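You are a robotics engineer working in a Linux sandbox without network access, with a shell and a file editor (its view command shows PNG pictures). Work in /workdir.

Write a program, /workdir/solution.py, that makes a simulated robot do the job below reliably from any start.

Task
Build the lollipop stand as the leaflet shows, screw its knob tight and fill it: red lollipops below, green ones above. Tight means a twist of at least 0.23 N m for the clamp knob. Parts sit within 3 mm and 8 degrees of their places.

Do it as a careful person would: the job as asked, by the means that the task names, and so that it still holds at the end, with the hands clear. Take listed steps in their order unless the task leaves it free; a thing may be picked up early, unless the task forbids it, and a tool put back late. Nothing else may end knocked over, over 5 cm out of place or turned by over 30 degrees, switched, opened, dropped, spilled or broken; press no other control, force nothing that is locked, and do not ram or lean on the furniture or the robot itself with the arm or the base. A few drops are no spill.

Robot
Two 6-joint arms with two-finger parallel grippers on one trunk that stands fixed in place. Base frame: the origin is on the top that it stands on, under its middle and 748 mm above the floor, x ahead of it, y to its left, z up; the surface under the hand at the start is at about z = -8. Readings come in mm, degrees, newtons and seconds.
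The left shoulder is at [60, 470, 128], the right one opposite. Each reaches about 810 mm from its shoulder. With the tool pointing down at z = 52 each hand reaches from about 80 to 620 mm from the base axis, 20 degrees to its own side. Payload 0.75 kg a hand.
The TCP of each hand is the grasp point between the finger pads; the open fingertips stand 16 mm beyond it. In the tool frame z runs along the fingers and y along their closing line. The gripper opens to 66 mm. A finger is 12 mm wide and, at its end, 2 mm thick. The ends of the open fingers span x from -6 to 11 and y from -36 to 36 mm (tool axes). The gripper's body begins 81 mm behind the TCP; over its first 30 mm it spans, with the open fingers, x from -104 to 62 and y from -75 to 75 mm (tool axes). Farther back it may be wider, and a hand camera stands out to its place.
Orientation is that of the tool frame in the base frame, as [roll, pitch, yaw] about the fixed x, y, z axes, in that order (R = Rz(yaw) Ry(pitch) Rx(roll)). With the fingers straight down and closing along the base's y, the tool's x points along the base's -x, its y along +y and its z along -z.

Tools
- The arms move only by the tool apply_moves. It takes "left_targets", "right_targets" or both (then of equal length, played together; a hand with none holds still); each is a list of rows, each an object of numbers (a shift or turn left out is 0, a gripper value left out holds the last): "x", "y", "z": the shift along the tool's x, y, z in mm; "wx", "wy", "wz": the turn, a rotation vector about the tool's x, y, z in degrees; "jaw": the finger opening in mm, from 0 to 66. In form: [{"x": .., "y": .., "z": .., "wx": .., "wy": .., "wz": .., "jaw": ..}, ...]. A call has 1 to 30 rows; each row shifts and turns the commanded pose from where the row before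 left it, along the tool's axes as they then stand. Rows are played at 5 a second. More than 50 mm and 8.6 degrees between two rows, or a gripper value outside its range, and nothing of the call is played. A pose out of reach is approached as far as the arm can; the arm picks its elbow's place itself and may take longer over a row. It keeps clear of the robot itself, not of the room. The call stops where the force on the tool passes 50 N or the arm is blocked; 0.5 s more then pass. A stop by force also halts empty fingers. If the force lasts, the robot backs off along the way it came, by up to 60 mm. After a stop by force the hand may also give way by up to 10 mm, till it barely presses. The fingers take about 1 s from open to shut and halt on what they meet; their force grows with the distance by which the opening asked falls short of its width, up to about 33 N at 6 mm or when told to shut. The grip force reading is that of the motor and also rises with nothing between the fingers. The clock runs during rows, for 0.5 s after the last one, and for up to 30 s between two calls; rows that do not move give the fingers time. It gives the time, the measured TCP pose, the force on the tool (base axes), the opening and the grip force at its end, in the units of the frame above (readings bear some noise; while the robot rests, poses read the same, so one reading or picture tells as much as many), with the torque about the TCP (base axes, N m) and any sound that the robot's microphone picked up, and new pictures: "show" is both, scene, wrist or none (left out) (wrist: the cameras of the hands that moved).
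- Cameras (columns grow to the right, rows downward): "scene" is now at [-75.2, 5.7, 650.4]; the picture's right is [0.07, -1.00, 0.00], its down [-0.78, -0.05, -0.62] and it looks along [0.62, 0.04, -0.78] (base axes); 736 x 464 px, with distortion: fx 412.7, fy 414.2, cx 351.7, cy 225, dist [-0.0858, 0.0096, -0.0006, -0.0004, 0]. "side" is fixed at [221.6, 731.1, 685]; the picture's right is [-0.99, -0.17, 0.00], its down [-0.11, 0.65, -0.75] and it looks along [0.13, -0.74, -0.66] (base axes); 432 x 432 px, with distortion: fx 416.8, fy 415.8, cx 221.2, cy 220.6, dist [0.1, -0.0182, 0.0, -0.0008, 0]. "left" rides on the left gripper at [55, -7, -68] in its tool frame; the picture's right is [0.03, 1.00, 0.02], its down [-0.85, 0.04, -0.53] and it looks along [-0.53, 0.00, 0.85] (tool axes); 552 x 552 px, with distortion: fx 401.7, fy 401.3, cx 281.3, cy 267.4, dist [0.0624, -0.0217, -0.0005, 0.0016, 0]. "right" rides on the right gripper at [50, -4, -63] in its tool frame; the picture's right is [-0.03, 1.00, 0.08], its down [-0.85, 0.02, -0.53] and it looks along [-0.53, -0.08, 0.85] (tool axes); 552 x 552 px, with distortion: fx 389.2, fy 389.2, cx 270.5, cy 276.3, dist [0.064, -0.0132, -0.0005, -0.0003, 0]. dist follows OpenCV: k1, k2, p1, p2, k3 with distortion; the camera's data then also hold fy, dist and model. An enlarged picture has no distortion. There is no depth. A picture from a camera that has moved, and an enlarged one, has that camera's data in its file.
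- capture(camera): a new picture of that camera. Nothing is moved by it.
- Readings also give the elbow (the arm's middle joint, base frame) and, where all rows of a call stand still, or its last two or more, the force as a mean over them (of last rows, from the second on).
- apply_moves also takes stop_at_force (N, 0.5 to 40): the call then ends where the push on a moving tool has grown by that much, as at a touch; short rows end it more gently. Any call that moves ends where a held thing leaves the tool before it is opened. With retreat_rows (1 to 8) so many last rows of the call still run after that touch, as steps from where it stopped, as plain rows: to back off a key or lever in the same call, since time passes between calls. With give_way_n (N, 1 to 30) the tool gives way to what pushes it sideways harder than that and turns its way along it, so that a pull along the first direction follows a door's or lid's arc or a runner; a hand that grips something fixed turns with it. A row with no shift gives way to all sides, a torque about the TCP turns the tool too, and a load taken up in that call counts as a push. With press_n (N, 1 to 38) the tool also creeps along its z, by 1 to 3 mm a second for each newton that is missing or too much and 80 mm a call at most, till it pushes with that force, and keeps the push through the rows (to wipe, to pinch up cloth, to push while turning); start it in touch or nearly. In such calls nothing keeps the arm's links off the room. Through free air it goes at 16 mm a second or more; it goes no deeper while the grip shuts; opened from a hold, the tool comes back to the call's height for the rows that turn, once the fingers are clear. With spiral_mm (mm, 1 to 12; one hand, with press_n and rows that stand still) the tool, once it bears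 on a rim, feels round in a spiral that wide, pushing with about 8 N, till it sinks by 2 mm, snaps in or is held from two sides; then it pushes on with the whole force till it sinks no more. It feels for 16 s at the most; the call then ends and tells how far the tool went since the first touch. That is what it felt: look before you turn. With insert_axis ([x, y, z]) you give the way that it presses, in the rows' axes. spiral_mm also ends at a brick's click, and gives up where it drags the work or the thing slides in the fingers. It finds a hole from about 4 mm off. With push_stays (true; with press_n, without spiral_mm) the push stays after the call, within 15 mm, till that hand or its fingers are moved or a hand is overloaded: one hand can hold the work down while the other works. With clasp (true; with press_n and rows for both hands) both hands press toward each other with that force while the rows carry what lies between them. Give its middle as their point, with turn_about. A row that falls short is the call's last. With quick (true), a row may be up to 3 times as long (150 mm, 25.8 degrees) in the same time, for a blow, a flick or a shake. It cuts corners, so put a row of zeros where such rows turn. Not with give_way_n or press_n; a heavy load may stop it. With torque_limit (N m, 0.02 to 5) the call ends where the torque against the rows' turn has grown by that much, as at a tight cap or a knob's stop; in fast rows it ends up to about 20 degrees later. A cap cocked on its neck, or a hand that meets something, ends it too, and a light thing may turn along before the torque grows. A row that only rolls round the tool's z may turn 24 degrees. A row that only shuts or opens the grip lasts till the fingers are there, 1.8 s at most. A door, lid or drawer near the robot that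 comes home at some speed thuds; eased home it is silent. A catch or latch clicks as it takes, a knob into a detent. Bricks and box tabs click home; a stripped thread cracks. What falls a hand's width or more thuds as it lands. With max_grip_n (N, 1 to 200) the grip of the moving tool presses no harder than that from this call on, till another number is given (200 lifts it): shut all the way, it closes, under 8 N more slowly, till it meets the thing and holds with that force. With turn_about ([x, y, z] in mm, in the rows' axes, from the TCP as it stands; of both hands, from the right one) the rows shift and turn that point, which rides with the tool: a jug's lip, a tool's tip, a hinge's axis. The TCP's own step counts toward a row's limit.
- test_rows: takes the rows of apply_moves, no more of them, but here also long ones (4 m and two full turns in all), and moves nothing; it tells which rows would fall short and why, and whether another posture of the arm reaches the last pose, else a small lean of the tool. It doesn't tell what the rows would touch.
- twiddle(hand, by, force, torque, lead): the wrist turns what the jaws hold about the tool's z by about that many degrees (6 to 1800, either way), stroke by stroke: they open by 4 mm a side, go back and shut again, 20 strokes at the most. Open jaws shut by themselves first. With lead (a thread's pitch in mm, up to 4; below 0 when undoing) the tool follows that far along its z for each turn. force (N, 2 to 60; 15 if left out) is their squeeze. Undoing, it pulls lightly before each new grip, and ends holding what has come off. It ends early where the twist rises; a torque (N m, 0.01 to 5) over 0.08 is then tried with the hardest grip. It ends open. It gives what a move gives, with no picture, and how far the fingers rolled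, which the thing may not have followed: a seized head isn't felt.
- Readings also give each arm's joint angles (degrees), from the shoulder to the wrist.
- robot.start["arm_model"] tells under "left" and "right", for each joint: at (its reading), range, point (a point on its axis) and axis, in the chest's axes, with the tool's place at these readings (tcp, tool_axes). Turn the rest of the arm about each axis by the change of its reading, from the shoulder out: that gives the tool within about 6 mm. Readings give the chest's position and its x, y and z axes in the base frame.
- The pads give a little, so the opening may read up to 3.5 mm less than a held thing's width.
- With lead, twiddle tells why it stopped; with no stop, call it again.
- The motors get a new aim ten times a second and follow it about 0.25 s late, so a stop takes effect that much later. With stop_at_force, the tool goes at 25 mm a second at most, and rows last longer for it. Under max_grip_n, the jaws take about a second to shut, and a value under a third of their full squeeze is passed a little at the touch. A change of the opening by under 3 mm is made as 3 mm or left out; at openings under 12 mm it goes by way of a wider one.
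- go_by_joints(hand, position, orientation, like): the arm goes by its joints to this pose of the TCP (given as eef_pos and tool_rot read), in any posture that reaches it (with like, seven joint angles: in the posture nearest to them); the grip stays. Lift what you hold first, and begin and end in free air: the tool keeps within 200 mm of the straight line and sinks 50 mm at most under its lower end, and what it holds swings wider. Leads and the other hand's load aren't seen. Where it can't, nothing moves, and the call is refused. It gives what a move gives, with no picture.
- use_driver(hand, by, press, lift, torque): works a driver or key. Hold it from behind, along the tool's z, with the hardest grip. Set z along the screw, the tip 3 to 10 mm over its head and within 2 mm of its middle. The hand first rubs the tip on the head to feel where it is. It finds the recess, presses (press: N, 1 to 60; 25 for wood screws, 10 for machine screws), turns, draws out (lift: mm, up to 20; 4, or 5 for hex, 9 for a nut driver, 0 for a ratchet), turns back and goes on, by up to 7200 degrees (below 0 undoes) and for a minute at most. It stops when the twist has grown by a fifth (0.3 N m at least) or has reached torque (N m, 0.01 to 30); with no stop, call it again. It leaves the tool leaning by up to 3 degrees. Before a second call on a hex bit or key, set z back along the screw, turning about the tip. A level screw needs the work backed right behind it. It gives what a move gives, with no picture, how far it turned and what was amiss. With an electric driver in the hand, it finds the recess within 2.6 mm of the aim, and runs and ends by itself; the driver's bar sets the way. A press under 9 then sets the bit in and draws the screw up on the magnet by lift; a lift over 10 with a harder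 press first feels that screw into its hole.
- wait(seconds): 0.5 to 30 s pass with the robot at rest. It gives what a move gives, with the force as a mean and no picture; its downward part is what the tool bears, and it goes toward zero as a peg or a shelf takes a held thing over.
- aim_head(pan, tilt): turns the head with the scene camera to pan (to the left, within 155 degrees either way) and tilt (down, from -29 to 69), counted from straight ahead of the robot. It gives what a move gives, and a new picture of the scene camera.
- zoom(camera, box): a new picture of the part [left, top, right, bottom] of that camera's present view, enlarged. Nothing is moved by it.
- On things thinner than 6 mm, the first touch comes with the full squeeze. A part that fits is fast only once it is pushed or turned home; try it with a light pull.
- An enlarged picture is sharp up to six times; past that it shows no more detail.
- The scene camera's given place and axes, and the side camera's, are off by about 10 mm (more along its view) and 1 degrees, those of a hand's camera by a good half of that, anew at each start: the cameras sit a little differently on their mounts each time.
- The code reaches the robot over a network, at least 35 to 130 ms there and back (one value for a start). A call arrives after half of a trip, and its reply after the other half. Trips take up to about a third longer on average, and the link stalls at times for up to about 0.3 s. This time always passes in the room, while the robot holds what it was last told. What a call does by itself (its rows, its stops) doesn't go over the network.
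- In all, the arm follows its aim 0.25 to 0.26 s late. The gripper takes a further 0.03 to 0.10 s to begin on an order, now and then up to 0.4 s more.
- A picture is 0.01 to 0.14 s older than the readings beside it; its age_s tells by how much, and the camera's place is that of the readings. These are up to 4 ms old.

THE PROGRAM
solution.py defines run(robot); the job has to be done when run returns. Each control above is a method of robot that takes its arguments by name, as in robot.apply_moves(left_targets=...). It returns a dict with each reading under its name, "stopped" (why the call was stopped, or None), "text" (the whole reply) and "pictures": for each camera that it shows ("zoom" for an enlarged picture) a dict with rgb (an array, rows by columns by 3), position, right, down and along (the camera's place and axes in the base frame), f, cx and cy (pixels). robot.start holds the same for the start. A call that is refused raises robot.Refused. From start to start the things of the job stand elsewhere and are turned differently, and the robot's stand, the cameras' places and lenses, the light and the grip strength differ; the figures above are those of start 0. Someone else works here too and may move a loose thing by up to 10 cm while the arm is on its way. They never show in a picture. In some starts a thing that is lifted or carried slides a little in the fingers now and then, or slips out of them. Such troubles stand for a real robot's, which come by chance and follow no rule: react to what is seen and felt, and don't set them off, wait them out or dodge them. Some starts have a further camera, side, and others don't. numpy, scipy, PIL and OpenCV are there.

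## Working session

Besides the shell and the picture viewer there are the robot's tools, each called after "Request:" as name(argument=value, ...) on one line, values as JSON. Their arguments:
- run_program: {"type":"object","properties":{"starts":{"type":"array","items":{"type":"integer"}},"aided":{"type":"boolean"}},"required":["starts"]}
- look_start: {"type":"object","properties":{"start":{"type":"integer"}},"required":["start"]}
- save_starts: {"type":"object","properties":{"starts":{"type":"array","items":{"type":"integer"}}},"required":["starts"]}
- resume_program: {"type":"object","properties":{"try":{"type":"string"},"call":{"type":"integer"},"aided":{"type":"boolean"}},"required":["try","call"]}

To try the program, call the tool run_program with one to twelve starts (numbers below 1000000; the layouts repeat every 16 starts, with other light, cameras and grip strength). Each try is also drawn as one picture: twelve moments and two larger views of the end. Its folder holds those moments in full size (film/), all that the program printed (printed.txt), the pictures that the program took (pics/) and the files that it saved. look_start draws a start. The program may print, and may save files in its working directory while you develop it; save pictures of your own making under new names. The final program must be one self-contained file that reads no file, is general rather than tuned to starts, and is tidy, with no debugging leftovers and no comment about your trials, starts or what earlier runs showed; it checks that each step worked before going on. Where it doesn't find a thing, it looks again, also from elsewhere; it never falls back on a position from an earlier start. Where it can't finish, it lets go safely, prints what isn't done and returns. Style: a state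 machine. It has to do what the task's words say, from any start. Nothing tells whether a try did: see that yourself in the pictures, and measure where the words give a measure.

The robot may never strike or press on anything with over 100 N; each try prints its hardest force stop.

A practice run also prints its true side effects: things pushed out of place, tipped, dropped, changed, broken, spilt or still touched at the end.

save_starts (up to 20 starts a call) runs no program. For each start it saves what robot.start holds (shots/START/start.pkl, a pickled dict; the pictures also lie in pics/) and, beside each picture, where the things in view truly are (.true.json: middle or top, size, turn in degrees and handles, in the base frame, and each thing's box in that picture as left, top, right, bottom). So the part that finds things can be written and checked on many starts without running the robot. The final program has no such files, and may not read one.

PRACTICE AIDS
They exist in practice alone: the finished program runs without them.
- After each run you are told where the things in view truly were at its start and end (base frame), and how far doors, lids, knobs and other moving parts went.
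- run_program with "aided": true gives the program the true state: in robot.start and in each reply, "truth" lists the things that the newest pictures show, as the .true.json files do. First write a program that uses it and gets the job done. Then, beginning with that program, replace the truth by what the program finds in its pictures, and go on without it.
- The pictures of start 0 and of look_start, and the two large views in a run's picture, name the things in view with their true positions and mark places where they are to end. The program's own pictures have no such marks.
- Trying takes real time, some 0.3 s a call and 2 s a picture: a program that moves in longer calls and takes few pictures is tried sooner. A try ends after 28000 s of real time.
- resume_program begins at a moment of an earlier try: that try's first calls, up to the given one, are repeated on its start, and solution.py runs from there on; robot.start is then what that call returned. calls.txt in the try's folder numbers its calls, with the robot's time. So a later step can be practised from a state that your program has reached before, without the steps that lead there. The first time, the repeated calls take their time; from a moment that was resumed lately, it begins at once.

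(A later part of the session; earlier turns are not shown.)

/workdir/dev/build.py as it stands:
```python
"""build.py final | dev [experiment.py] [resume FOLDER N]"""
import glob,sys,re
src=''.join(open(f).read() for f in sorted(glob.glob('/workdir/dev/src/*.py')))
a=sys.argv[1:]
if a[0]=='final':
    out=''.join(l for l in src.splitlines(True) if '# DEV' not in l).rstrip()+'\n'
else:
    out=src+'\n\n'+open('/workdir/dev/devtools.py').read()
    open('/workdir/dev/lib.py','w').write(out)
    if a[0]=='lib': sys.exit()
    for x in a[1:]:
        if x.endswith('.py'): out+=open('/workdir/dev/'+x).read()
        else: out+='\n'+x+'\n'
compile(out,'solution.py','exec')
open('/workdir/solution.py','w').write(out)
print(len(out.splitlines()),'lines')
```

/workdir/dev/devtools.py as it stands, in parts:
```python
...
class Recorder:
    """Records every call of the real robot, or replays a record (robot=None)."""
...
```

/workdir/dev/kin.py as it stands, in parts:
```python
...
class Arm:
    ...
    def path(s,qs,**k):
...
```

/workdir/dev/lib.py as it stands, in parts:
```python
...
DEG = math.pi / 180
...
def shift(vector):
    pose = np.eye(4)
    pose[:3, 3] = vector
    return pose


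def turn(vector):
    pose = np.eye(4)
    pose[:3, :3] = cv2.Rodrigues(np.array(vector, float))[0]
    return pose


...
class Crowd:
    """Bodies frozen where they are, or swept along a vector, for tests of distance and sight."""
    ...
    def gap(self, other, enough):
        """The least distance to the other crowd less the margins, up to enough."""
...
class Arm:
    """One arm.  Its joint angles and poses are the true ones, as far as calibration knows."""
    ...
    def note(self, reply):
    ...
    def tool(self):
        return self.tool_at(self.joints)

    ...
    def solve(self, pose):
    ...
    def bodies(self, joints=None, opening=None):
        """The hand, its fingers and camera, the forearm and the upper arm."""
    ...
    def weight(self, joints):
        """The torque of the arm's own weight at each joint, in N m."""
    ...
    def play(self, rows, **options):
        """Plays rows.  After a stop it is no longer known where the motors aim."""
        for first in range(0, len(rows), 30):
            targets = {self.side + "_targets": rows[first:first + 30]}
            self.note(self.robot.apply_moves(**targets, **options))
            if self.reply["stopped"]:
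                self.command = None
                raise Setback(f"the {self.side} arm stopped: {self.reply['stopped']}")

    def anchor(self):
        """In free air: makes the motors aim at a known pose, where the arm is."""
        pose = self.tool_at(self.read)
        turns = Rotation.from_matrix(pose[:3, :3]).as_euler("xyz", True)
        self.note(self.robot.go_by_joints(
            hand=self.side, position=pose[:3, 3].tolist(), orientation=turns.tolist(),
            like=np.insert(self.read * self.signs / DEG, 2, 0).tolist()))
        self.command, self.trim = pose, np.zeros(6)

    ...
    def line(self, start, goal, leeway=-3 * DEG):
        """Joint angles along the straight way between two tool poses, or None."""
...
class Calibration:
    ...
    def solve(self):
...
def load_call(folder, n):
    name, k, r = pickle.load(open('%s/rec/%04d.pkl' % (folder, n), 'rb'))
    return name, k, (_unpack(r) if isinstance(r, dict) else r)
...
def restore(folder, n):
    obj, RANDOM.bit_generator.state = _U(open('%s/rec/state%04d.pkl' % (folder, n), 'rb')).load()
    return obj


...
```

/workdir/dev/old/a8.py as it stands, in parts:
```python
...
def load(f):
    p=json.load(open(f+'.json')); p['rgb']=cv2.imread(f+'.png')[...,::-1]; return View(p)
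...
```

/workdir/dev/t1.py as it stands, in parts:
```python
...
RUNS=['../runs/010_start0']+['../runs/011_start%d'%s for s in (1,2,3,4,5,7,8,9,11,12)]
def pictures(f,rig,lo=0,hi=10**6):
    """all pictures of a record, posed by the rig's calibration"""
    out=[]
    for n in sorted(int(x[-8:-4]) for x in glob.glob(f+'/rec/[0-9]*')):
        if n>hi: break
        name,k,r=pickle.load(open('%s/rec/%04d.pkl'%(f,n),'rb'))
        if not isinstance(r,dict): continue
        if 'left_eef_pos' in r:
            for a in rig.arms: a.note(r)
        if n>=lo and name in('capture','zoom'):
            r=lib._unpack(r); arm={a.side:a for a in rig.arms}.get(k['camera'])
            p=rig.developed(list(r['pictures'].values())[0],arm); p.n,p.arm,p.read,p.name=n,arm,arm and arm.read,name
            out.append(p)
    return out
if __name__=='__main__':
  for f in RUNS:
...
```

```bash
cd /workdir/runs/013_start4; awk -F'[[ ]' '$2>380' trace.txt | grep  "plan\|grip\|load\|seated\|mounted\|down -2\|SETB" | sed 's/array//g' | cut -c1-250; cd ../../dev; python3 build.py lib; python3 - <<'E'
from lib import *
for n in list(range(176,205,2))+[295,297,299]:
    nm,k,r=load_call('../runs/013_start4',n)
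    if 'left_eef_pos' in r: print(n,nm,r['right_joint angles'],r['right_force'],r['left_joint angles'],r['left_force'])
print(load_call('../runs/013_start4',200)[2]['text'][:400])
print(load_call('../runs/013_start4',340)[2]['text'][:900])
E
```

```text
[381 t599 c26] plan red takes 5 direct inf tried 1 ('right', (0.66), ([488., -13.,   9.]), ([ 0.22,  0.14, -0.97])) ('right', 0.0, ([ 156., -118.,   10.]), ([-0.08,  0.25, -0.96])) axis [ 0.81 -0.58  0.06] width 24.65 way [ 0.  0. 50.]
[388 t611 c26] grip 21.10 24.65 33.10
[406 t649 c27] plan red takes 1 direct 0.02 tried 0 ('left', 0.0, ([495., 357.,  11.]), ([-0.43, -0.44, -0.79])) ('left', (0.02), ([232.,  92., 110.]), ([ 0.54, -0.54, -0.65])) axis [-0.76  0.   -0.64] width 24.65 way [ 0.  0. 50.]
[414 t662 c28] grip 20.40 24.65 32.70
[424 t683 c29] load [ 0.62  0.9  -2.42] [-0.09  0.09  0.99] 0.56
[431 t693 c30] load [ 0.49 -0.06  0.02] [0.01 0.   1.  ] 0.65
[436 t697 c31] load [ 0.32  0.13 -0.32] [ 0.01 -0.    1.  ] 0.66
[439 t705 c31] down -2.00 [-0.64  0.47  1.05] [-0.24 -0.12 -0.34] [-1.5, -0.5, 5.5] 20.00
[442 t705 c32] load [ 1.14  0.49 -0.85] [0.03 0.05 1.  ] 0.48
[442 t705 c32] seated [ 1.47  2.73 -1.77] [0.03 0.05 1.  ]
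[447 t710 c33] mounted [-2.43  1.87  1.11] [-0.01  0.02  1.  ] 0.55
[456 t730 c35] plan red takes 2 direct 0.06 tried 0 ('right', (0.03), ([ 158., -117.,    8.]), ([ 0.31, -0.53, -0.79])) ('right', (0.03), ([256.,   2., 110.]), ([ 0.51,  0.53, -0.68])) axis [ 0.67 -0.31 -0.68] width 24.65 way [ 0.  0. 50.]
[463 t745 c35] grip 20.60 24.65 32.70
[474 t775 c37] load [ 2.02 -0.12 -0.14] [-0.04 -0.03  1.  ] 0.50
[481 t784 c38] load [-0.22 -0.7  -0.31] [-0.04  0.04  1.  ] 0.56
[488 t793 c39] load [ 0.4   0.42 -0.07] [-0.04  0.06  1.  ] 0.55
[491 t802 c39] down -2.00 [-0.97  0.36 -0.64] [0.16 0.15 0.23] [-0.1, 0.8, 2.6] 20.40
[494 t802 c40] load [-0.18 -0.29  0.04] [ 0.02 -0.05  1.  ] 0.55
[494 t802 c40] seated [-1.02 -0.01 -2.61] [ 0.02 -0.05  1.  ]
[499 t806 c41] mounted [-0.56  0.26 -2.29] [-0.31 -0.17  0.94] 0.18
[509 t833 c43] plan red takes 2 direct 0.05 tried 0 ('right', (0.05), ([454., -32.,   7.]), ([-0.02,  0.62, -0.79])) ('right', 0.0, ([345.,  28., 110.]), ([-0.37,  0.62, -0.69])) axis [-0.66 -0.31 -0.69] width 24.65 way [ 0.  0. 50.]
[515 t843 c43] grip 22.10 24.65 33.30
[523 t861 c45] load [ 1.98 -1.8  -2.6 ] [-0.01 -0.04  1.  ] 0.55
[532 t872 c46] load [-0.14 -0.32  0.6 ] [ 0.03 -0.02  1.  ] 0.51
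[539 t880 c47] load [ 0.46 -0.48 -0.52] [-0.01 -0.01  1.  ] 0.49
[542 t888 c47] down -2.00 [-0.66 -0.36  2.52] [ 0.3  -0.16  0.09] [-4.0, -3.8, 0.7] 21.70
[545 t888 c48] load [-0.17  0.64 -0.22] [-0.2  -0.01  0.98] 0.40
[545 t888 c48] seated [-0.64  0.66  0.3 ] [-0.2  -0.01  0.98]
[550 t893 c50] mounted [3.64 2.22 0.81] [0.05 0.03 1.  ] 0.48
[560 t911 c52] plan green takes 1 direct 0.14 tried 0 ('right', (0.14), ([ 252., -271.,    8.]), ([ 0.24,  0.57, -0.79])) ('right', 0.0, ([254.,  51., 180.]), ([ 0.7 , -0.03, -0.71])) axis [ 0.63  0.3  -0.71] width 24.65 way [ 0.  0. 50.]
[568 t931 c53] grip 21.60 24.65 33.00
[578 t960 c54] load [ 1.47  0.59 -0.64] [ 0.01 -0.    1.  ] 0.55
[587 t972 c55] load [ 0.44 -0.1   0.4 ] [-0.04  0.11  0.99] 0.49
[592 t978 c56] load [-0.04 -0.12  0.59] [ 0.06 -0.14  0.99] 0.54
[596 t983 c57] load [ 0.52 -0.09  0.35] [ 0.01 -0.02  1.  ] 0.55
[596 t983 c57] seated [ 0.43 -0.2  22.54] [ 0.01 -0.02  1.  ]
[601 t988 c58] mounted [ 0.01 -0.4  23.01] [-0.   -0.01  1.  ] 0.31
[610 t1011 c59] plan green takes 3 direct 0.11 tried 0 ('left', (0.11), ([354., 264.,  11.]), ([-0.35,  0.14, -0.93])) ('left', 0.0, ([324.,  68., 180.]), ([-0.66, -0.55, -0.52])) axis [ 0.63  0.58 -0.52] width 24.65 way [ 0.  0. 50.]
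[616 t1022 c59] grip 21.80 24.65 32.60
[624 t1042 c61] load [ 1.01  1.88 -2.29] [ 0.09 -0.03  1.  ] 0.53
[629 t1047 c62] load [ 0.18  0.31 -0.24] [-0.    0.01  1.  ] 0.58
[638 t1058 c63] load [-0.09  0.06 -0.12] [0. 0. 1.] 0.58
[641 t1065 c63] down -2.00 [-0.25  0.14  0.74] [-0.12 -0.22  0.15] [2.1, -1.0, 3.4] 20.40
[644 t1065 c64] load [ 0.35  0.36 -0.79] [ 0.01 -0.02  1.  ] 0.48
[644 t1065 c64] seated [ 0.15  0.57 -2.06] [ 0.01 -0.02  1.  ]
[649 t1070 c65] SETBACK the stand is no longer where it was
178 apply_moves [64.9, 39.9, 0.0, 34.2, 4.4, 92.6, 157.1] [1.2, 2.7, 1.0] [23.5, 19.7, 0.0, 80.1, 47.7, 95.9, -143.7] [-10.6, 4.0, -2.8]
180 apply_moves [65.3, 39.9, 0.0, 35.9, 4.0, 91.7, 157.4] [0.5, 1.1, -4.1] [23.5, 19.7, 0.0, 80.1, 47.7, 95.9, -143.7] [-9.5, 5.1, -2.9]
182 apply_moves [65.3, 39.4, 0.0, 35.6, 4.2, 91.7, 157.6] [-6.0, -12.7, -5.4] [23.5, 19.7, 0.0, 80.1, 47.7, 95.9, -143.7] [-10.4, 3.9, -2.8]
188 apply_moves [65.2, 38.7, 0.0, 41.5, 4.1, 87.6, 157.2] [7.6, 16.7, 4.0] [23.5, 19.7, 0.0, 80.1, 47.7, 95.9, -143.7] [-10.0, 4.0, -2.7]
190 apply_moves [65.2, 38.6, 0.0, 41.4, 4.3, 87.5, 157.5] [8.5, 19.3, 4.5] [23.5, 19.7, 0.0, 80.1, 47.7, 95.9, -143.7] [-9.8, 4.9, -2.4]
192 apply_moves [65.2, 38.3, 0.0, 40.9, 4.1, 87.8, 157.1] [6.2, 12.9, 2.7] [23.5, 19.7, 0.0, 80.1, 47.7, 95.9, -143.7] [-10.1, 4.9, -2.9]
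196 apply_moves [65.2, 37.9, 0.0, 45.0, 4.1, 84.7, 156.9] [9.2, 19.4, 4.1] [23.5, 19.7, 0.0, 80.1, 47.7, 95.9, -143.7] [-9.7, 4.4, -3.1]
198 apply_moves [65.4, 37.7, 0.0, 49.1, 3.7, 81.1, 156.7] [7.2, 18.5, 3.2] [23.5, 19.7, 0.0, 80.1, 47.7, 95.9, -143.7] [-9.4, 3.6, -2.2]
200 apply_moves [65.3, 37.3, 0.0, 53.0, 4.1, 77.4, 156.4] [8.7, 17.2, 1.7] [23.5, 19.7, 0.0, 80.1, 47.7, 95.9, -143.7] [-9.1, 4.4, -2.6]
202 apply_moves [65.3, 37.3, 0.0, 56.9, 4.1, 73.3, 156.0] [3.3, 8.0, 2.6] [23.5, 19.7, 0.0, 80.1, 47.7, 95.9, -143.7] [-10.1, 3.5, -2.5]
204 apply_moves [65.2, 37.5, 0.0, 59.3, 4.3, 70.6, 155.6] [-0.3, -2.0, 2.0] [23.5, 19.7, 0.0, 80.1, 47.7, 95.9, -143.7] [-9.5, 3.9, -3.1]
295 apply_moves [0.5, -25.3, 0.0, 90.6, -1.0, 100.1, -1.5] [5.8, 0.2, 4.6] [78.6, 19.6, 0.0, 105.1, -0.6, 55.3, 81.1] [-1.7, 1.6, 7.2]
297 apply_moves [0.5, -25.3, 0.0, 90.6, -1.0, 100.1, -1.5] [5.2, 0.5, 4.6] [78.6, 20.0, 0.0, 104.5, -0.3, 56.0, 80.8] [-4.7, 1.8, 10.2]
299 apply_moves [0.5, -25.3, 0.0, 90.6, -1.0, 100.1, -1.5] [6.1, 1.0, 4.4] [78.5, 20.4, 0.0, 104.9, -0.6, 55.6, 80.1] [-4.0, 1.5, 7.4]
t: 298.5
left_eef_pos: [376.8, 171.4, 211.3]
left_tool_rot: [145.2, 38.6, 2.0]
left_force: [-9.1, 4.4, -2.6]
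left_ft_torque: [-0.14, -0.08, 0.15]
left_grip_width: 48.9
left_finger_force: 0.0
left_joint angles: [23.5, 19.7, 0.0, 80.1, 47.7, 95.9, -143.7]
left_elbow: [204.0, 407.0, 390.0]
right_eef_pos: [286.8, 55.1, 134.0]
right_tool_rot: [178.8, -12.8, 88.5]
right_force: [8.7, 17.2, 1.7]
right_ft_
t: 533.3
left_eef_pos: [476.7, 314.0, 17.0]
left_tool_rot: [-179.4, 14.4, 127.5]
left_force: [-4.1, 1.5, 4.7]
left_mean force: [-1.31, 0.39, 4.18]
left_ft_torque: [-0.05, -0.26, 0.0]
left_grip_width: 21.6
left_finger_force: 32.9
left_joint angles: [16.5, 20.9, 0.0, 105.2, 13.1, 43.4, -44.8]
left_elbow: [216.1, 423.9, 387.1]
right_eef_pos: [308.8, -471.9, 357.6]
right_tool_rot: [-178.7, 14.6, -178.1]
right_force: [1.5, 0.7, -3.0]
right_mean force: [1.31, 0.46, -2.9]
right_ft_torque: [-0.09, 0.0, 0.0]
right_grip_width: 48.6
right_finger_force: 0.1
right_joint angles: [0.3, -25.2, 0.0, 90.3, -0.9, 100.3, -1.8]
right_elbow: [-14.0, -469.8, 424.9]
left joints allow a turn about the tool's z of: [130.0, -220.0]
chest position: [0.1, -0.0, 128.0]
chest axes: [[1.0, 0.0, 0.0001], [0.0, 1.0, 0.0001], [-0.0001, -0.0001, 1.0]]
head pan, tilt: [0.1, 59.9]
```

```bash
cd /workdir/dev; export OMP_NUM_THREADS=1; cat > t15.py <<'E'
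from t1 import *
def moves(fs):
    out=[]; R=Recorder(None,fs[0]); arms={s:Arm(R,s) for s in('left','right')}; cmd={}
    ns={}
    for f in fs:
        for x in glob.glob(f+'/rec/[0-9]*'):
            n=int(x[-8:-4])
            if n>min(int(y[-8:-4]) for y in glob.glob(f+'/rec/[0-9]*')[:1000]) if n<120 else True: ns[n]=x
    for n in sorted(ns):
        name,k,r=pickle.load(open(ns[n],'rb'))
        if not isinstance(r,dict) or 'left_eef_pos' not in r: continue
        for s,a in arms.items():
            q0=a.read; a.note(r)
            if name=='go_by_joints' and k['hand']==s:
                P=shift(k['position']); P[:3,:3]=Rotation.from_euler('xyz',k['orientation'],True).as_matrix(); cmd[s]=P
            if name=='apply_moves' and s+'_targets' in k and cmd.get(s) is not None:
                Q=[a.solve(cmd[s])]
                for row in k[s+'_targets']:
                    g=lambda *c:np.array([row.get(x,0) for x in c],float)
                    cmd[s]=cmd[s]@shift(g('x','y','z'))@turn(g('wx','wy','wz')*DEG); Q.append(a.solve(cmd[s]))
                if len(Q)>3 and all(q is not None for q in Q): out.append((n,s=='left',*(Q[-1]-a.read)/DEG,*(a.read-q0)/DEG,*a.weight(a.read),*(Q[-1]-Q[-3])/DEG,*a.read/DEG))
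                if r['stopped']: cmd[s]=None
    return np.array(out)
if __name__=='__main__':
    D=[moves([f]) for f in RUNS]+[moves(['../runs/012_start4','../runs/013_start4'])]
    pickle.dump(D,open('moves.pkl','wb'))
    im=np.full((900,1500,3),255,np.uint8)
    for j in range(6):
        ox,oy=250+500*(j%3),225+450*(j//3); A=np.vstack(D); tm=max(abs(A[:,14+j]).max(),1e-3)
        for g in(-2,-1,0,1,2): cv2.line(im,(ox-240,oy-g*100),(ox+240,oy-g*100),(200,200,200))
        cv2.putText(im,'j%d tmax %.1f'%(j,tm),(ox-240,oy-205),0,.5,(0,0,0))
        for i,d in enumerate(D):
            for r in d:
                if np.sign(r[8+j])!=np.sign(r[20+j]) and abs(r[8+j])>.1: continue
                x=r[14+j]/tm if j else r[26]/120
                c=(0,150,0) if abs(r[8+j])<.1 else ((0,0,255) if abs(r[8+j])>4 else (0,160,255)) if r[8+j]>0 else ((255,0,0) if abs(r[8+j])>4 else (255,200,0))
                cv2.circle(im,(int(ox+230*x),int(oy-100*r[2+j])),2,c,-1)
    cv2.imwrite('m.png',im)
E
python3 t15.py
```

```text
(no output)
```

View /workdir/dev/m.png

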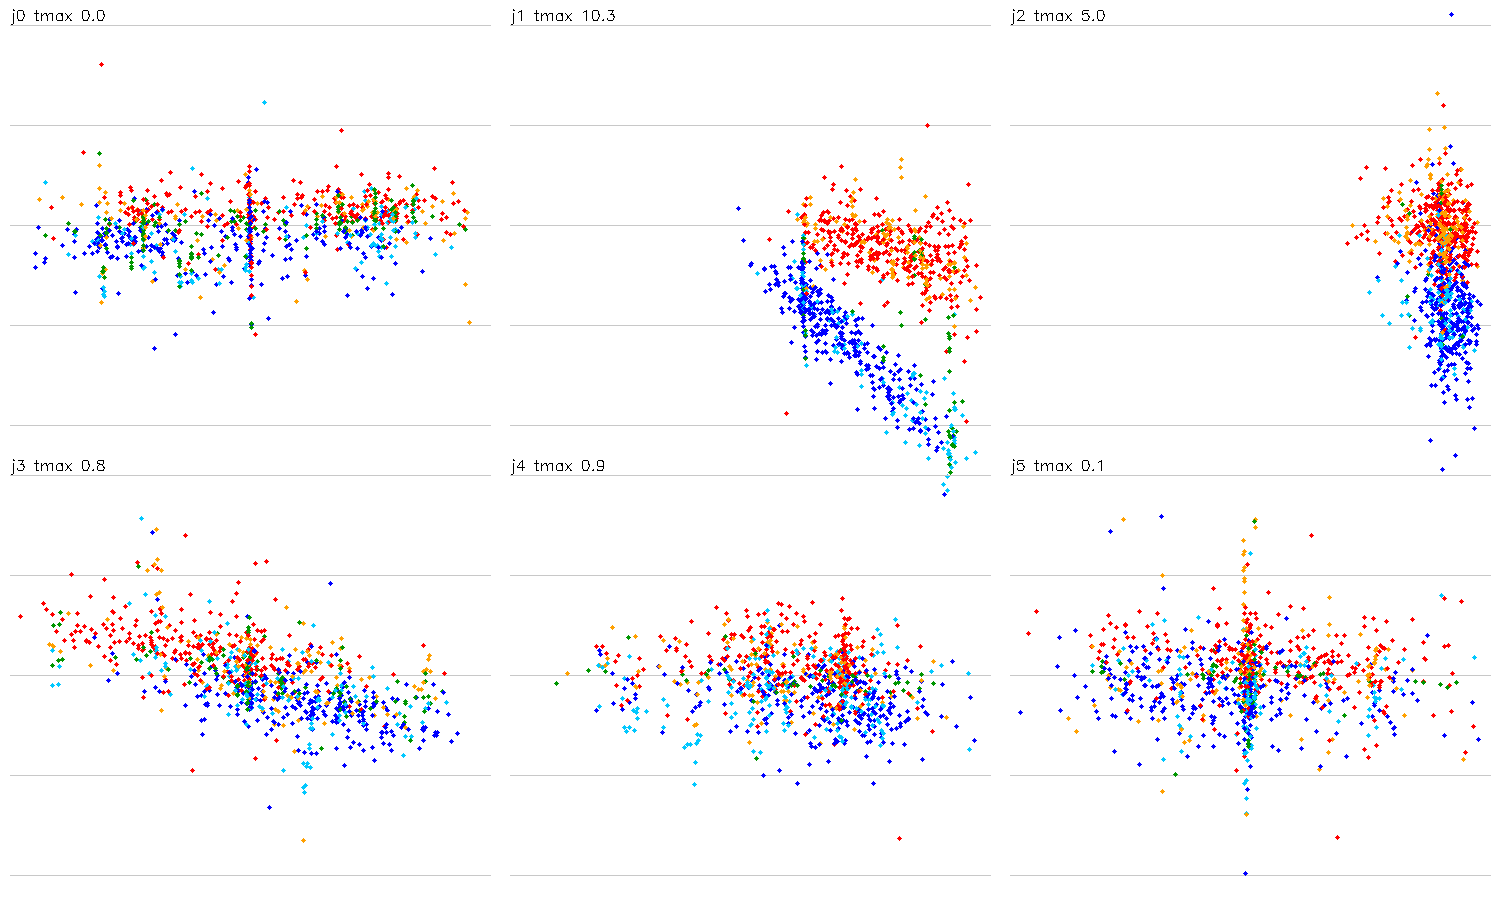

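```bash
cd /workdir/dev; export OMP_NUM_THREADS=1; cat > t16.py <<'E'
import pickle,numpy as np
np.set_printoptions(precision=3,suppress=True,linewidth=200)
D=pickle.load(open('moves.pkl','rb')); A=np.vstack(D)
def fit(d,j,cols):
    d=d[(np.sign(d[:,8+j])==np.sign(d[:,20+j]))&(abs(d[:,8+j])>.3)]; s=np.sign(d[:,8+j]); t=d[:,14+j]; M=np.array(cols(s,t)).T; y=d[:,2+j]; w=np.ones(len(y))
    for _ in range(5):
        c=np.linalg.lstsq(M*w[:,None],y*w,rcond=None)[0]; e=y-M@c; w=1/np.sqrt(1+(e/.3)**2)
    return c,1.48*np.median(abs(e))
for j in range(6): print(j,*fit(A,j,lambda s,t:[-t,s,s*abs(t),s*s]))
for d in D:
    print(*[str(np.r_[fit(d[d[:,1]==a],j,lambda s,t:[-t,s*(.12+.085*abs(t))])].round(2)) for j in(1,2) for a in(0,1)])
E
python3 t16.py
```

```text
0 [ 0.     0.149  0.    -0.011] 0.16461972985037293
1 [ 0.139  0.18   0.079 -0.039] 0.20636752504619818
2 [0.122 0.148 0.061 0.062] 0.30003218497238465
3 [ 0.529  0.142  0.046 -0.005] 0.20362322648873366
4 [ 0.145  0.13   0.09  -0.035] 0.27490912251584215
5 [ 1.079  0.17  -0.276 -0.026] 0.26336591433145184
[0.15 0.98 0.18] [0.16 0.97 0.2 ] [0.13 0.75 0.2 ] [0.1  0.88 0.27]
[0.14 0.83 0.2 ] [0.13 1.11 0.16] [0.12 0.74 0.31] [0.14 1.09 0.16]
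[0.16 1.14 0.26] [0.14 1.13 0.16] [0.08 0.73 0.29] [0.13 0.82 0.33]
[0.11 1.2  0.23] [0.16 1.11 0.22] [0.15 1.12 0.45] [0.11 1.05 0.23]
[0.13 1.   0.13] [0.14 1.11 0.14] [0.14 0.73 0.19] [0.1  0.91 0.21]
[0.17 0.96 0.1 ] [0.12 0.98 0.13] [0.12 1.12 0.22] [0.15 0.88 0.18]
[0.14 1.05 0.22] [0.14 0.81 0.24] [0.13 1.07 0.41] [0.07 0.77 0.49]
[0.17 1.08 0.26] [0.16 1.11 0.15] [0.08 0.8  0.24] [0.12 0.84 0.4 ]
[0.17 1.1  0.22] [0.15 1.12 0.17] [0.1  0.89 0.34] [0.08 0.78 0.21]
[0.15 1.04 0.2 ] [0.16 1.08 0.13] [0.06 0.79 0.26] [0.06 0.74 0.14]
[0.15 0.96 0.14] [0.15 1.04 0.14] [0.07 0.59 0.16] [0.1  0.78 0.32]
[0.15 1.04 0.19] [0.13 1.12 0.27] [0.11 0.72 0.3 ] [0.11 0.94 0.31]
```

```bash
cd /workdir/runs/013_start4; python3 - <<'E'
import cv2,numpy as np,glob
rows=[]
for ns in (('0474','0481'),('0488','0494','0499'),('0578','0587','0592')):
    r=np.hstack([cv2.imread(glob.glob('dbg/%s*'%n)[0]) for n in ns]); rows.append(r)
w=max(r.shape[1] for r in rows); im=np.vstack([np.pad(r,((0,0),(0,w-r.shape[1]),(0,0))) for r in rows]); k=min(1,2000/w)
cv2.imwrite('/workdir/dev/m.png',cv2.resize(im,None,fx=k,fy=k,interpolation=cv2.INTER_AREA))
E
```

```text
(no output)
```

View /workdir/dev/m.png

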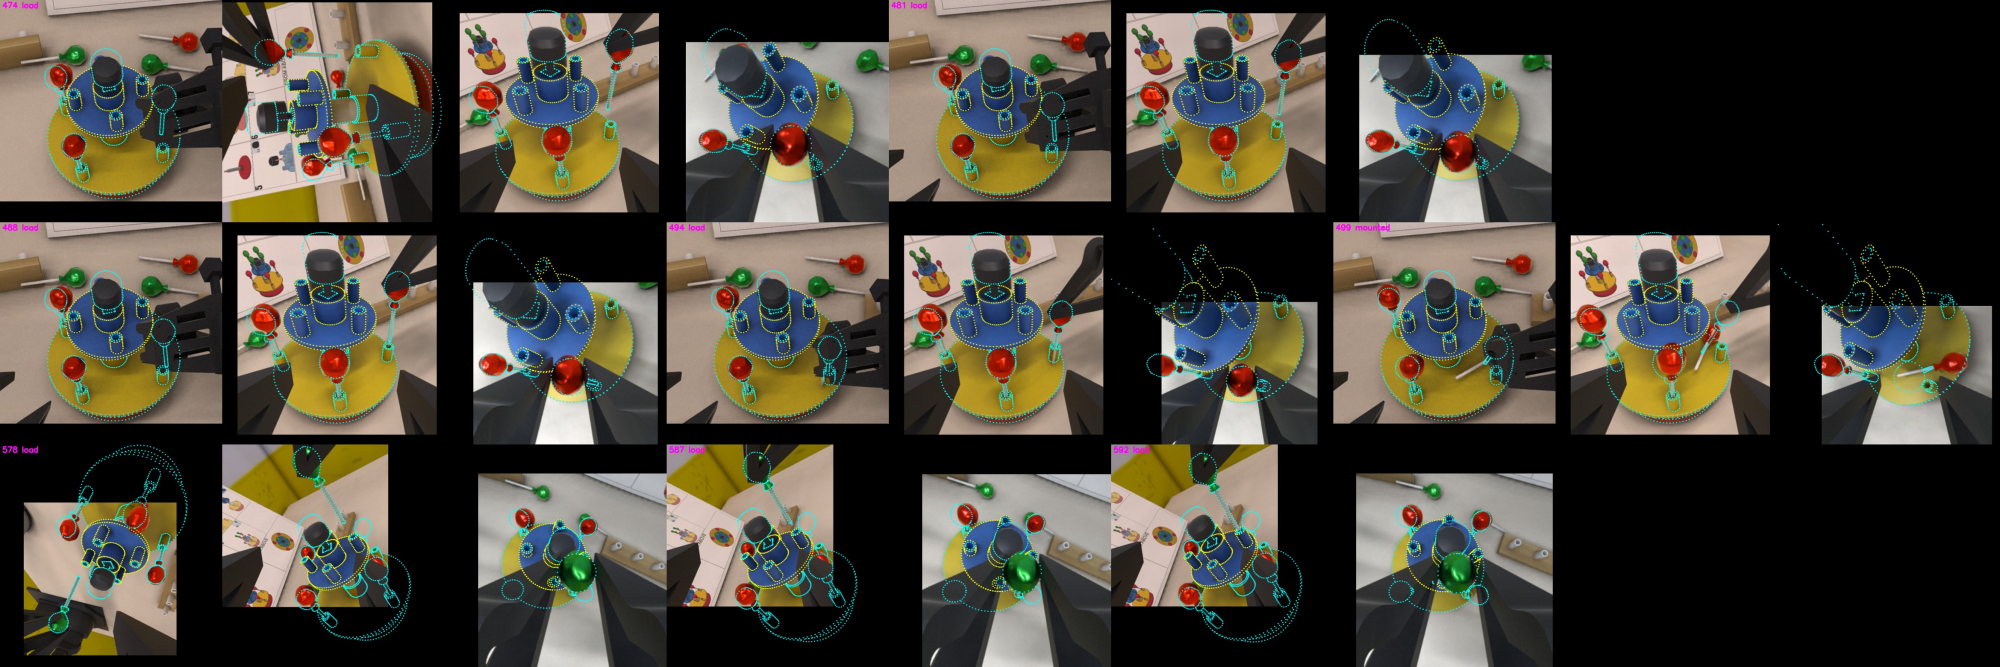

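```bash
cd /workdir/dev; cat > tr.py <<'E'
"""tr.py FOLDER LO HI name..."""
import pickle,sys,os
f='/workdir/runs/'+sys.argv[1]; last=None
for n in range(int(sys.argv[2]),int(sys.argv[3])+1):
    p='%s/rec/%04d.pkl'%(f,n)
    if not os.path.exists(p): continue
    nm,k,r=pickle.load(open(p,'rb'))
    T=r.get('truth') if isinstance(r,dict) else None
    if not T or nm not in('zoom','capture'): continue
    T=T['things'] if isinstance(T,dict) else T
    s=' | '.join('%s %s y%s t%s'%(t['name'].split()[-1 if 'lolli' not in t['name'][3:] and 'tier' not in t['name'] else 0],t['centre'],t['yaw'],t.get('tilt')) for t in sorted(T,key=lambda t:t['name']) if any(a in t['name'] for a in sys.argv[4:]))
    if s and s!=last: print(n,s)
    last=s
E
python3 tr.py 013_start4 308 380 knob foot small; python3 - <<'E'
import pickle
r=pickle.load(open('/workdir/runs/013_start4/rec/0331.pkl','rb'))[2]
print([t for t in r['truth'] if 'knob' in t['name'] or 'foot' in t['name']])
E
```

```text
309 knob [288.0, 64.0, 186.0] y163.0 t0 | foot [284.0, 57.0, 74.0] y-76.0 t0 | small [284.0, 57.0, 120.0] y109.0 t0
313 knob [286.0, 57.0, 175.0] y162.0 t1 | foot [284.0, 57.0, 74.0] y-76.0 t0 | small [284.0, 57.0, 120.0] y109.0 t0
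314 knob [286.0, 58.0, 174.0] y162.0 t1 | foot [284.0, 57.0, 74.0] y-76.0 t0 | small [284.0, 57.0, 120.0] y109.0 t0
318 knob [285.0, 57.0, 168.0] y163.0 t1 | foot [284.0, 57.0, 74.0] y-76.0 t0 | small [284.0, 57.0, 120.0] y109.0 t0
322 knob [286.0, 56.0, 164.0] y163.0 t2 | foot [284.0, 57.0, 74.0] y-76.0 t0 | small [284.0, 57.0, 120.0] y109.0 t0
330 knob [284.0, 57.0, 154.0] y164.0 t0 | small [284.0, 57.0, 120.0] y109.0 t0
334 knob [284.0, 57.0, 154.0] y164.0 t0 | foot [284.0, 57.0, 74.0] y-76.0 t0 | small [284.0, 57.0, 120.0] y109.0 t0
366 knob [284.0, 57.0, 154.0] y164.0 t0 | foot [284.0, 57.0, 74.0] y-76.0 t0 | small [284.0, 57.0, 120.0] y108.0 t0
376 knob [284.0, 57.0, 154.0] y164.0 t0 | small [284.0, 57.0, 120.0] y108.0 t0
[{'name': 'clamp knob', 'centre': [284.0, 57.0, 154.0], 'size': [32.0, 32.0, 28.0], 'yaw': 164.0, 'tilt': 0, 'foot_top_z': [141.0, 168.0]}]
```

```bash
cd /workdir/dev; python3 tr.py 013_start4 260 309 foot small large; python3 - <<'E'
from lib import *
f='../runs/013_start4'
Recorder(None,f,290); job=restore(f,290); rig=job.rig
for n in range(286,311):
    nm,k,r=load_call(f,n)
    if 'left_eef_pos' in r:
        o=[]
        for a in rig.arms: a.note(r)
        for a in rig.arms:
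            o.append((a.tool[:3,3].round(),a.tool[:3,0],[round(Crowd([b]).gap(Crowd(job.survey.stand),50)) for b in a.bodies()],r[a.side+'_force']))
        print(n,[(x[0],len(k[x])) for x in k if 'targ' in x],*o[0],'|',*o[1])
E
```

```text
260 large [285.0, 59.0, 51.0] y12.0 t0 | foot [285.0, 59.0, 74.0] y-79.0 t0 | small [286.0, 59.0, 120.0] y101.0 t0
265 large [285.0, 59.0, 51.0] y12.0 t0 | small [286.0, 59.0, 120.0] y101.0 t0
270 large [285.0, 59.0, 51.0] y12.0 t0 | foot [285.0, 59.0, 74.0] y-79.0 t0 | small [286.0, 59.0, 120.0] y101.0 t0
285 large [285.0, 59.0, 51.0] y12.0 t0 | small [286.0, 59.0, 120.0] y101.0 t0
290 large [285.0, 59.0, 51.0] y12.0 t0 | foot [285.0, 59.0, 74.0] y-79.0 t0 | small [286.0, 59.0, 120.0] y101.0 t0
304 large [284.0, 57.0, 51.0] y15.0 t0 | foot [284.0, 57.0, 74.0] y-76.0 t0 | small [284.0, 57.0, 120.0] y109.0 t0
289 [('l', 20)] [212. 144. 156.] [ 0.11  0.99 -0.11] [32, 50, 50, 50, 50, 50] [0.7, -0.1, 4.1] | [ 312. -469.  357.] [-0.97  0.01 -0.26] [50, 50, 50, 50, 50, 50] [5.4, 0.8, 5.1]
291 [('l', 1)] [212. 144. 156.] [ 0.11  0.99 -0.11] [32, 50, 50, 50, 50, 50] [1.6, -2.3, 3.9] | [ 312. -469.  357.] [-0.97  0.01 -0.26] [50, 50, 50, 50, 50, 50] [5.9, 0.3, 4.7]
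292 [('l', 24)] [144.  75.  74.] [-0.87 -0.48  0.  ] [50, 48, 36, 50, 50, 50] [0.3, -3.8, 3.3] | [ 312. -469.  357.] [-0.97  0.01 -0.26] [50, 50, 50, 50, 50, 50] [5.6, 0.5, 4.9]
294 [('l', 22)] [145.  76.  28.] [-1.    0.01 -0.  ] [50, 46, -4, 50, 50, 50] [-0.1, 1.1, 1.9] | [ 312. -469.  357.] [-0.97  0.01 -0.26] [50, 50, 50, 50, 50, 50] [5.0, -0.1, 3.9]
295 [('l', 7)] [143.  74.  20.] [-1.  0. -0.] [50, 45, -4, 50, 50, 50] [-1.7, 1.6, 7.2] | [ 312. -469.  357.] [-0.97  0.01 -0.26] [50, 50, 50, 50, 50, 50] [5.8, 0.2, 4.6]
296 [('l', 4)] [142.  77.  23.] [-1.    0.    0.01] [50, 46, -4, 50, 50, 50] [-2.7, 5.6, -5.5] | [ 312. -469.  357.] [-0.97  0.01 -0.26] [50, 50, 50, 50, 50, 50] [4.8, 0.3, 4.0]
297 [('l', 6)] [142.  73.  20.] [-1.  0.  0.] [50, 46, -4, 50, 50, 50] [-4.7, 1.8, 10.2] | [ 312. -469.  357.] [-0.97  0.01 -0.26] [50, 50, 50, 50, 50, 50] [5.2, 0.5, 4.6]
298 [('l', 4)] [142.  76.  20.] [-1.    0.02  0.  ] [50, 46, -4, 50, 50, 50] [-4.0, -0.9, -3.7] | [ 312. -469.  357.] [-0.97  0.01 -0.26] [50, 50, 50, 50, 50, 50] [5.4, 0.8, 3.9]
299 [('l', 5)] [143.  76.  15.] [-1.    0.02 -0.  ] [49, 43, -4, 50, 50, 50] [-4.0, 1.5, 7.4] | [ 312. -469.  357.] [-0.97  0.01 -0.26] [50, 50, 50, 50, 50, 50] [6.1, 1.0, 4.4]
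300 [('l', 1)] [143.  76.  15.] [-1.    0.02 -0.  ] [46, 42, -4, 50, 50, 50] [-4.0, 2.4, 8.8] | [ 312. -469.  357.] [-0.97  0.01 -0.26] [50, 50, 50, 50, 50, 50] [5.4, 0.1, 5.3]
301 [('l', 9)] [146.  78.  60.] [-1.    0.03  0.01] [50, 50, 16, 50, 50, 50] [0.1, -0.3, -6.9] | [ 312. -469.  357.] [-0.97  0.01 -0.26] [50, 50, 50, 50, 50, 50] [6.1, 0.9, 4.5]
302 [('l', 12)] [139. 124. 367.] [-0.99 -0.03 -0.16] [50, 50, 50, 50, 50, 50] [-0.3, -1.6, -3.0] | [ 312. -469.  357.] [-0.97  0.01 -0.26] [50, 50, 50, 50, 50, 50] [5.5, 1.2, 5.2]
303 [('l', 15)] [290.  64. 190.] [-0.55 -0.83  0.  ] [29, 29, 50, 50, 50, 50] [-6.0, 10.8, -4.4] | [ 312. -469.  357.] [-0.97  0.01 -0.26] [50, 50, 50, 50, 50, 50] [5.4, 0.5, 4.1]
305 [('r', 21)] [290.  64. 190.] [-0.55 -0.83  0.  ] [29, 29, 50, 50, 50, 50] [-7.1, 11.4, -4.6] | [246. -94. 202.] [ 0.4  -0.83 -0.39] [50, 50, 50, 50, 50, 50] [-0.1, 0.4, 3.1]
307 [('r', 30)] [291.  64. 190.] [-0.55 -0.83  0.  ] [29, 29, 50, 50, 50, 50] [-5.9, 10.3, -4.7] | [207. -23. 171.] [-0.5  0.7  0.5] [50, 50, 50, 50, 50, 50] [1.3, -0.5, 2.8]
308 [('r', 7)] [291.  64. 190.] [-0.55 -0.83  0.  ] [29, 29, 50, 50, 50, 50] [-7.1, 11.5, -5.5] | [169.  -1. 168.] [-0.82  0.57  0.08] [50, 50, 50, 50, 50, 50] [0.9, 0.3, 4.1]
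```

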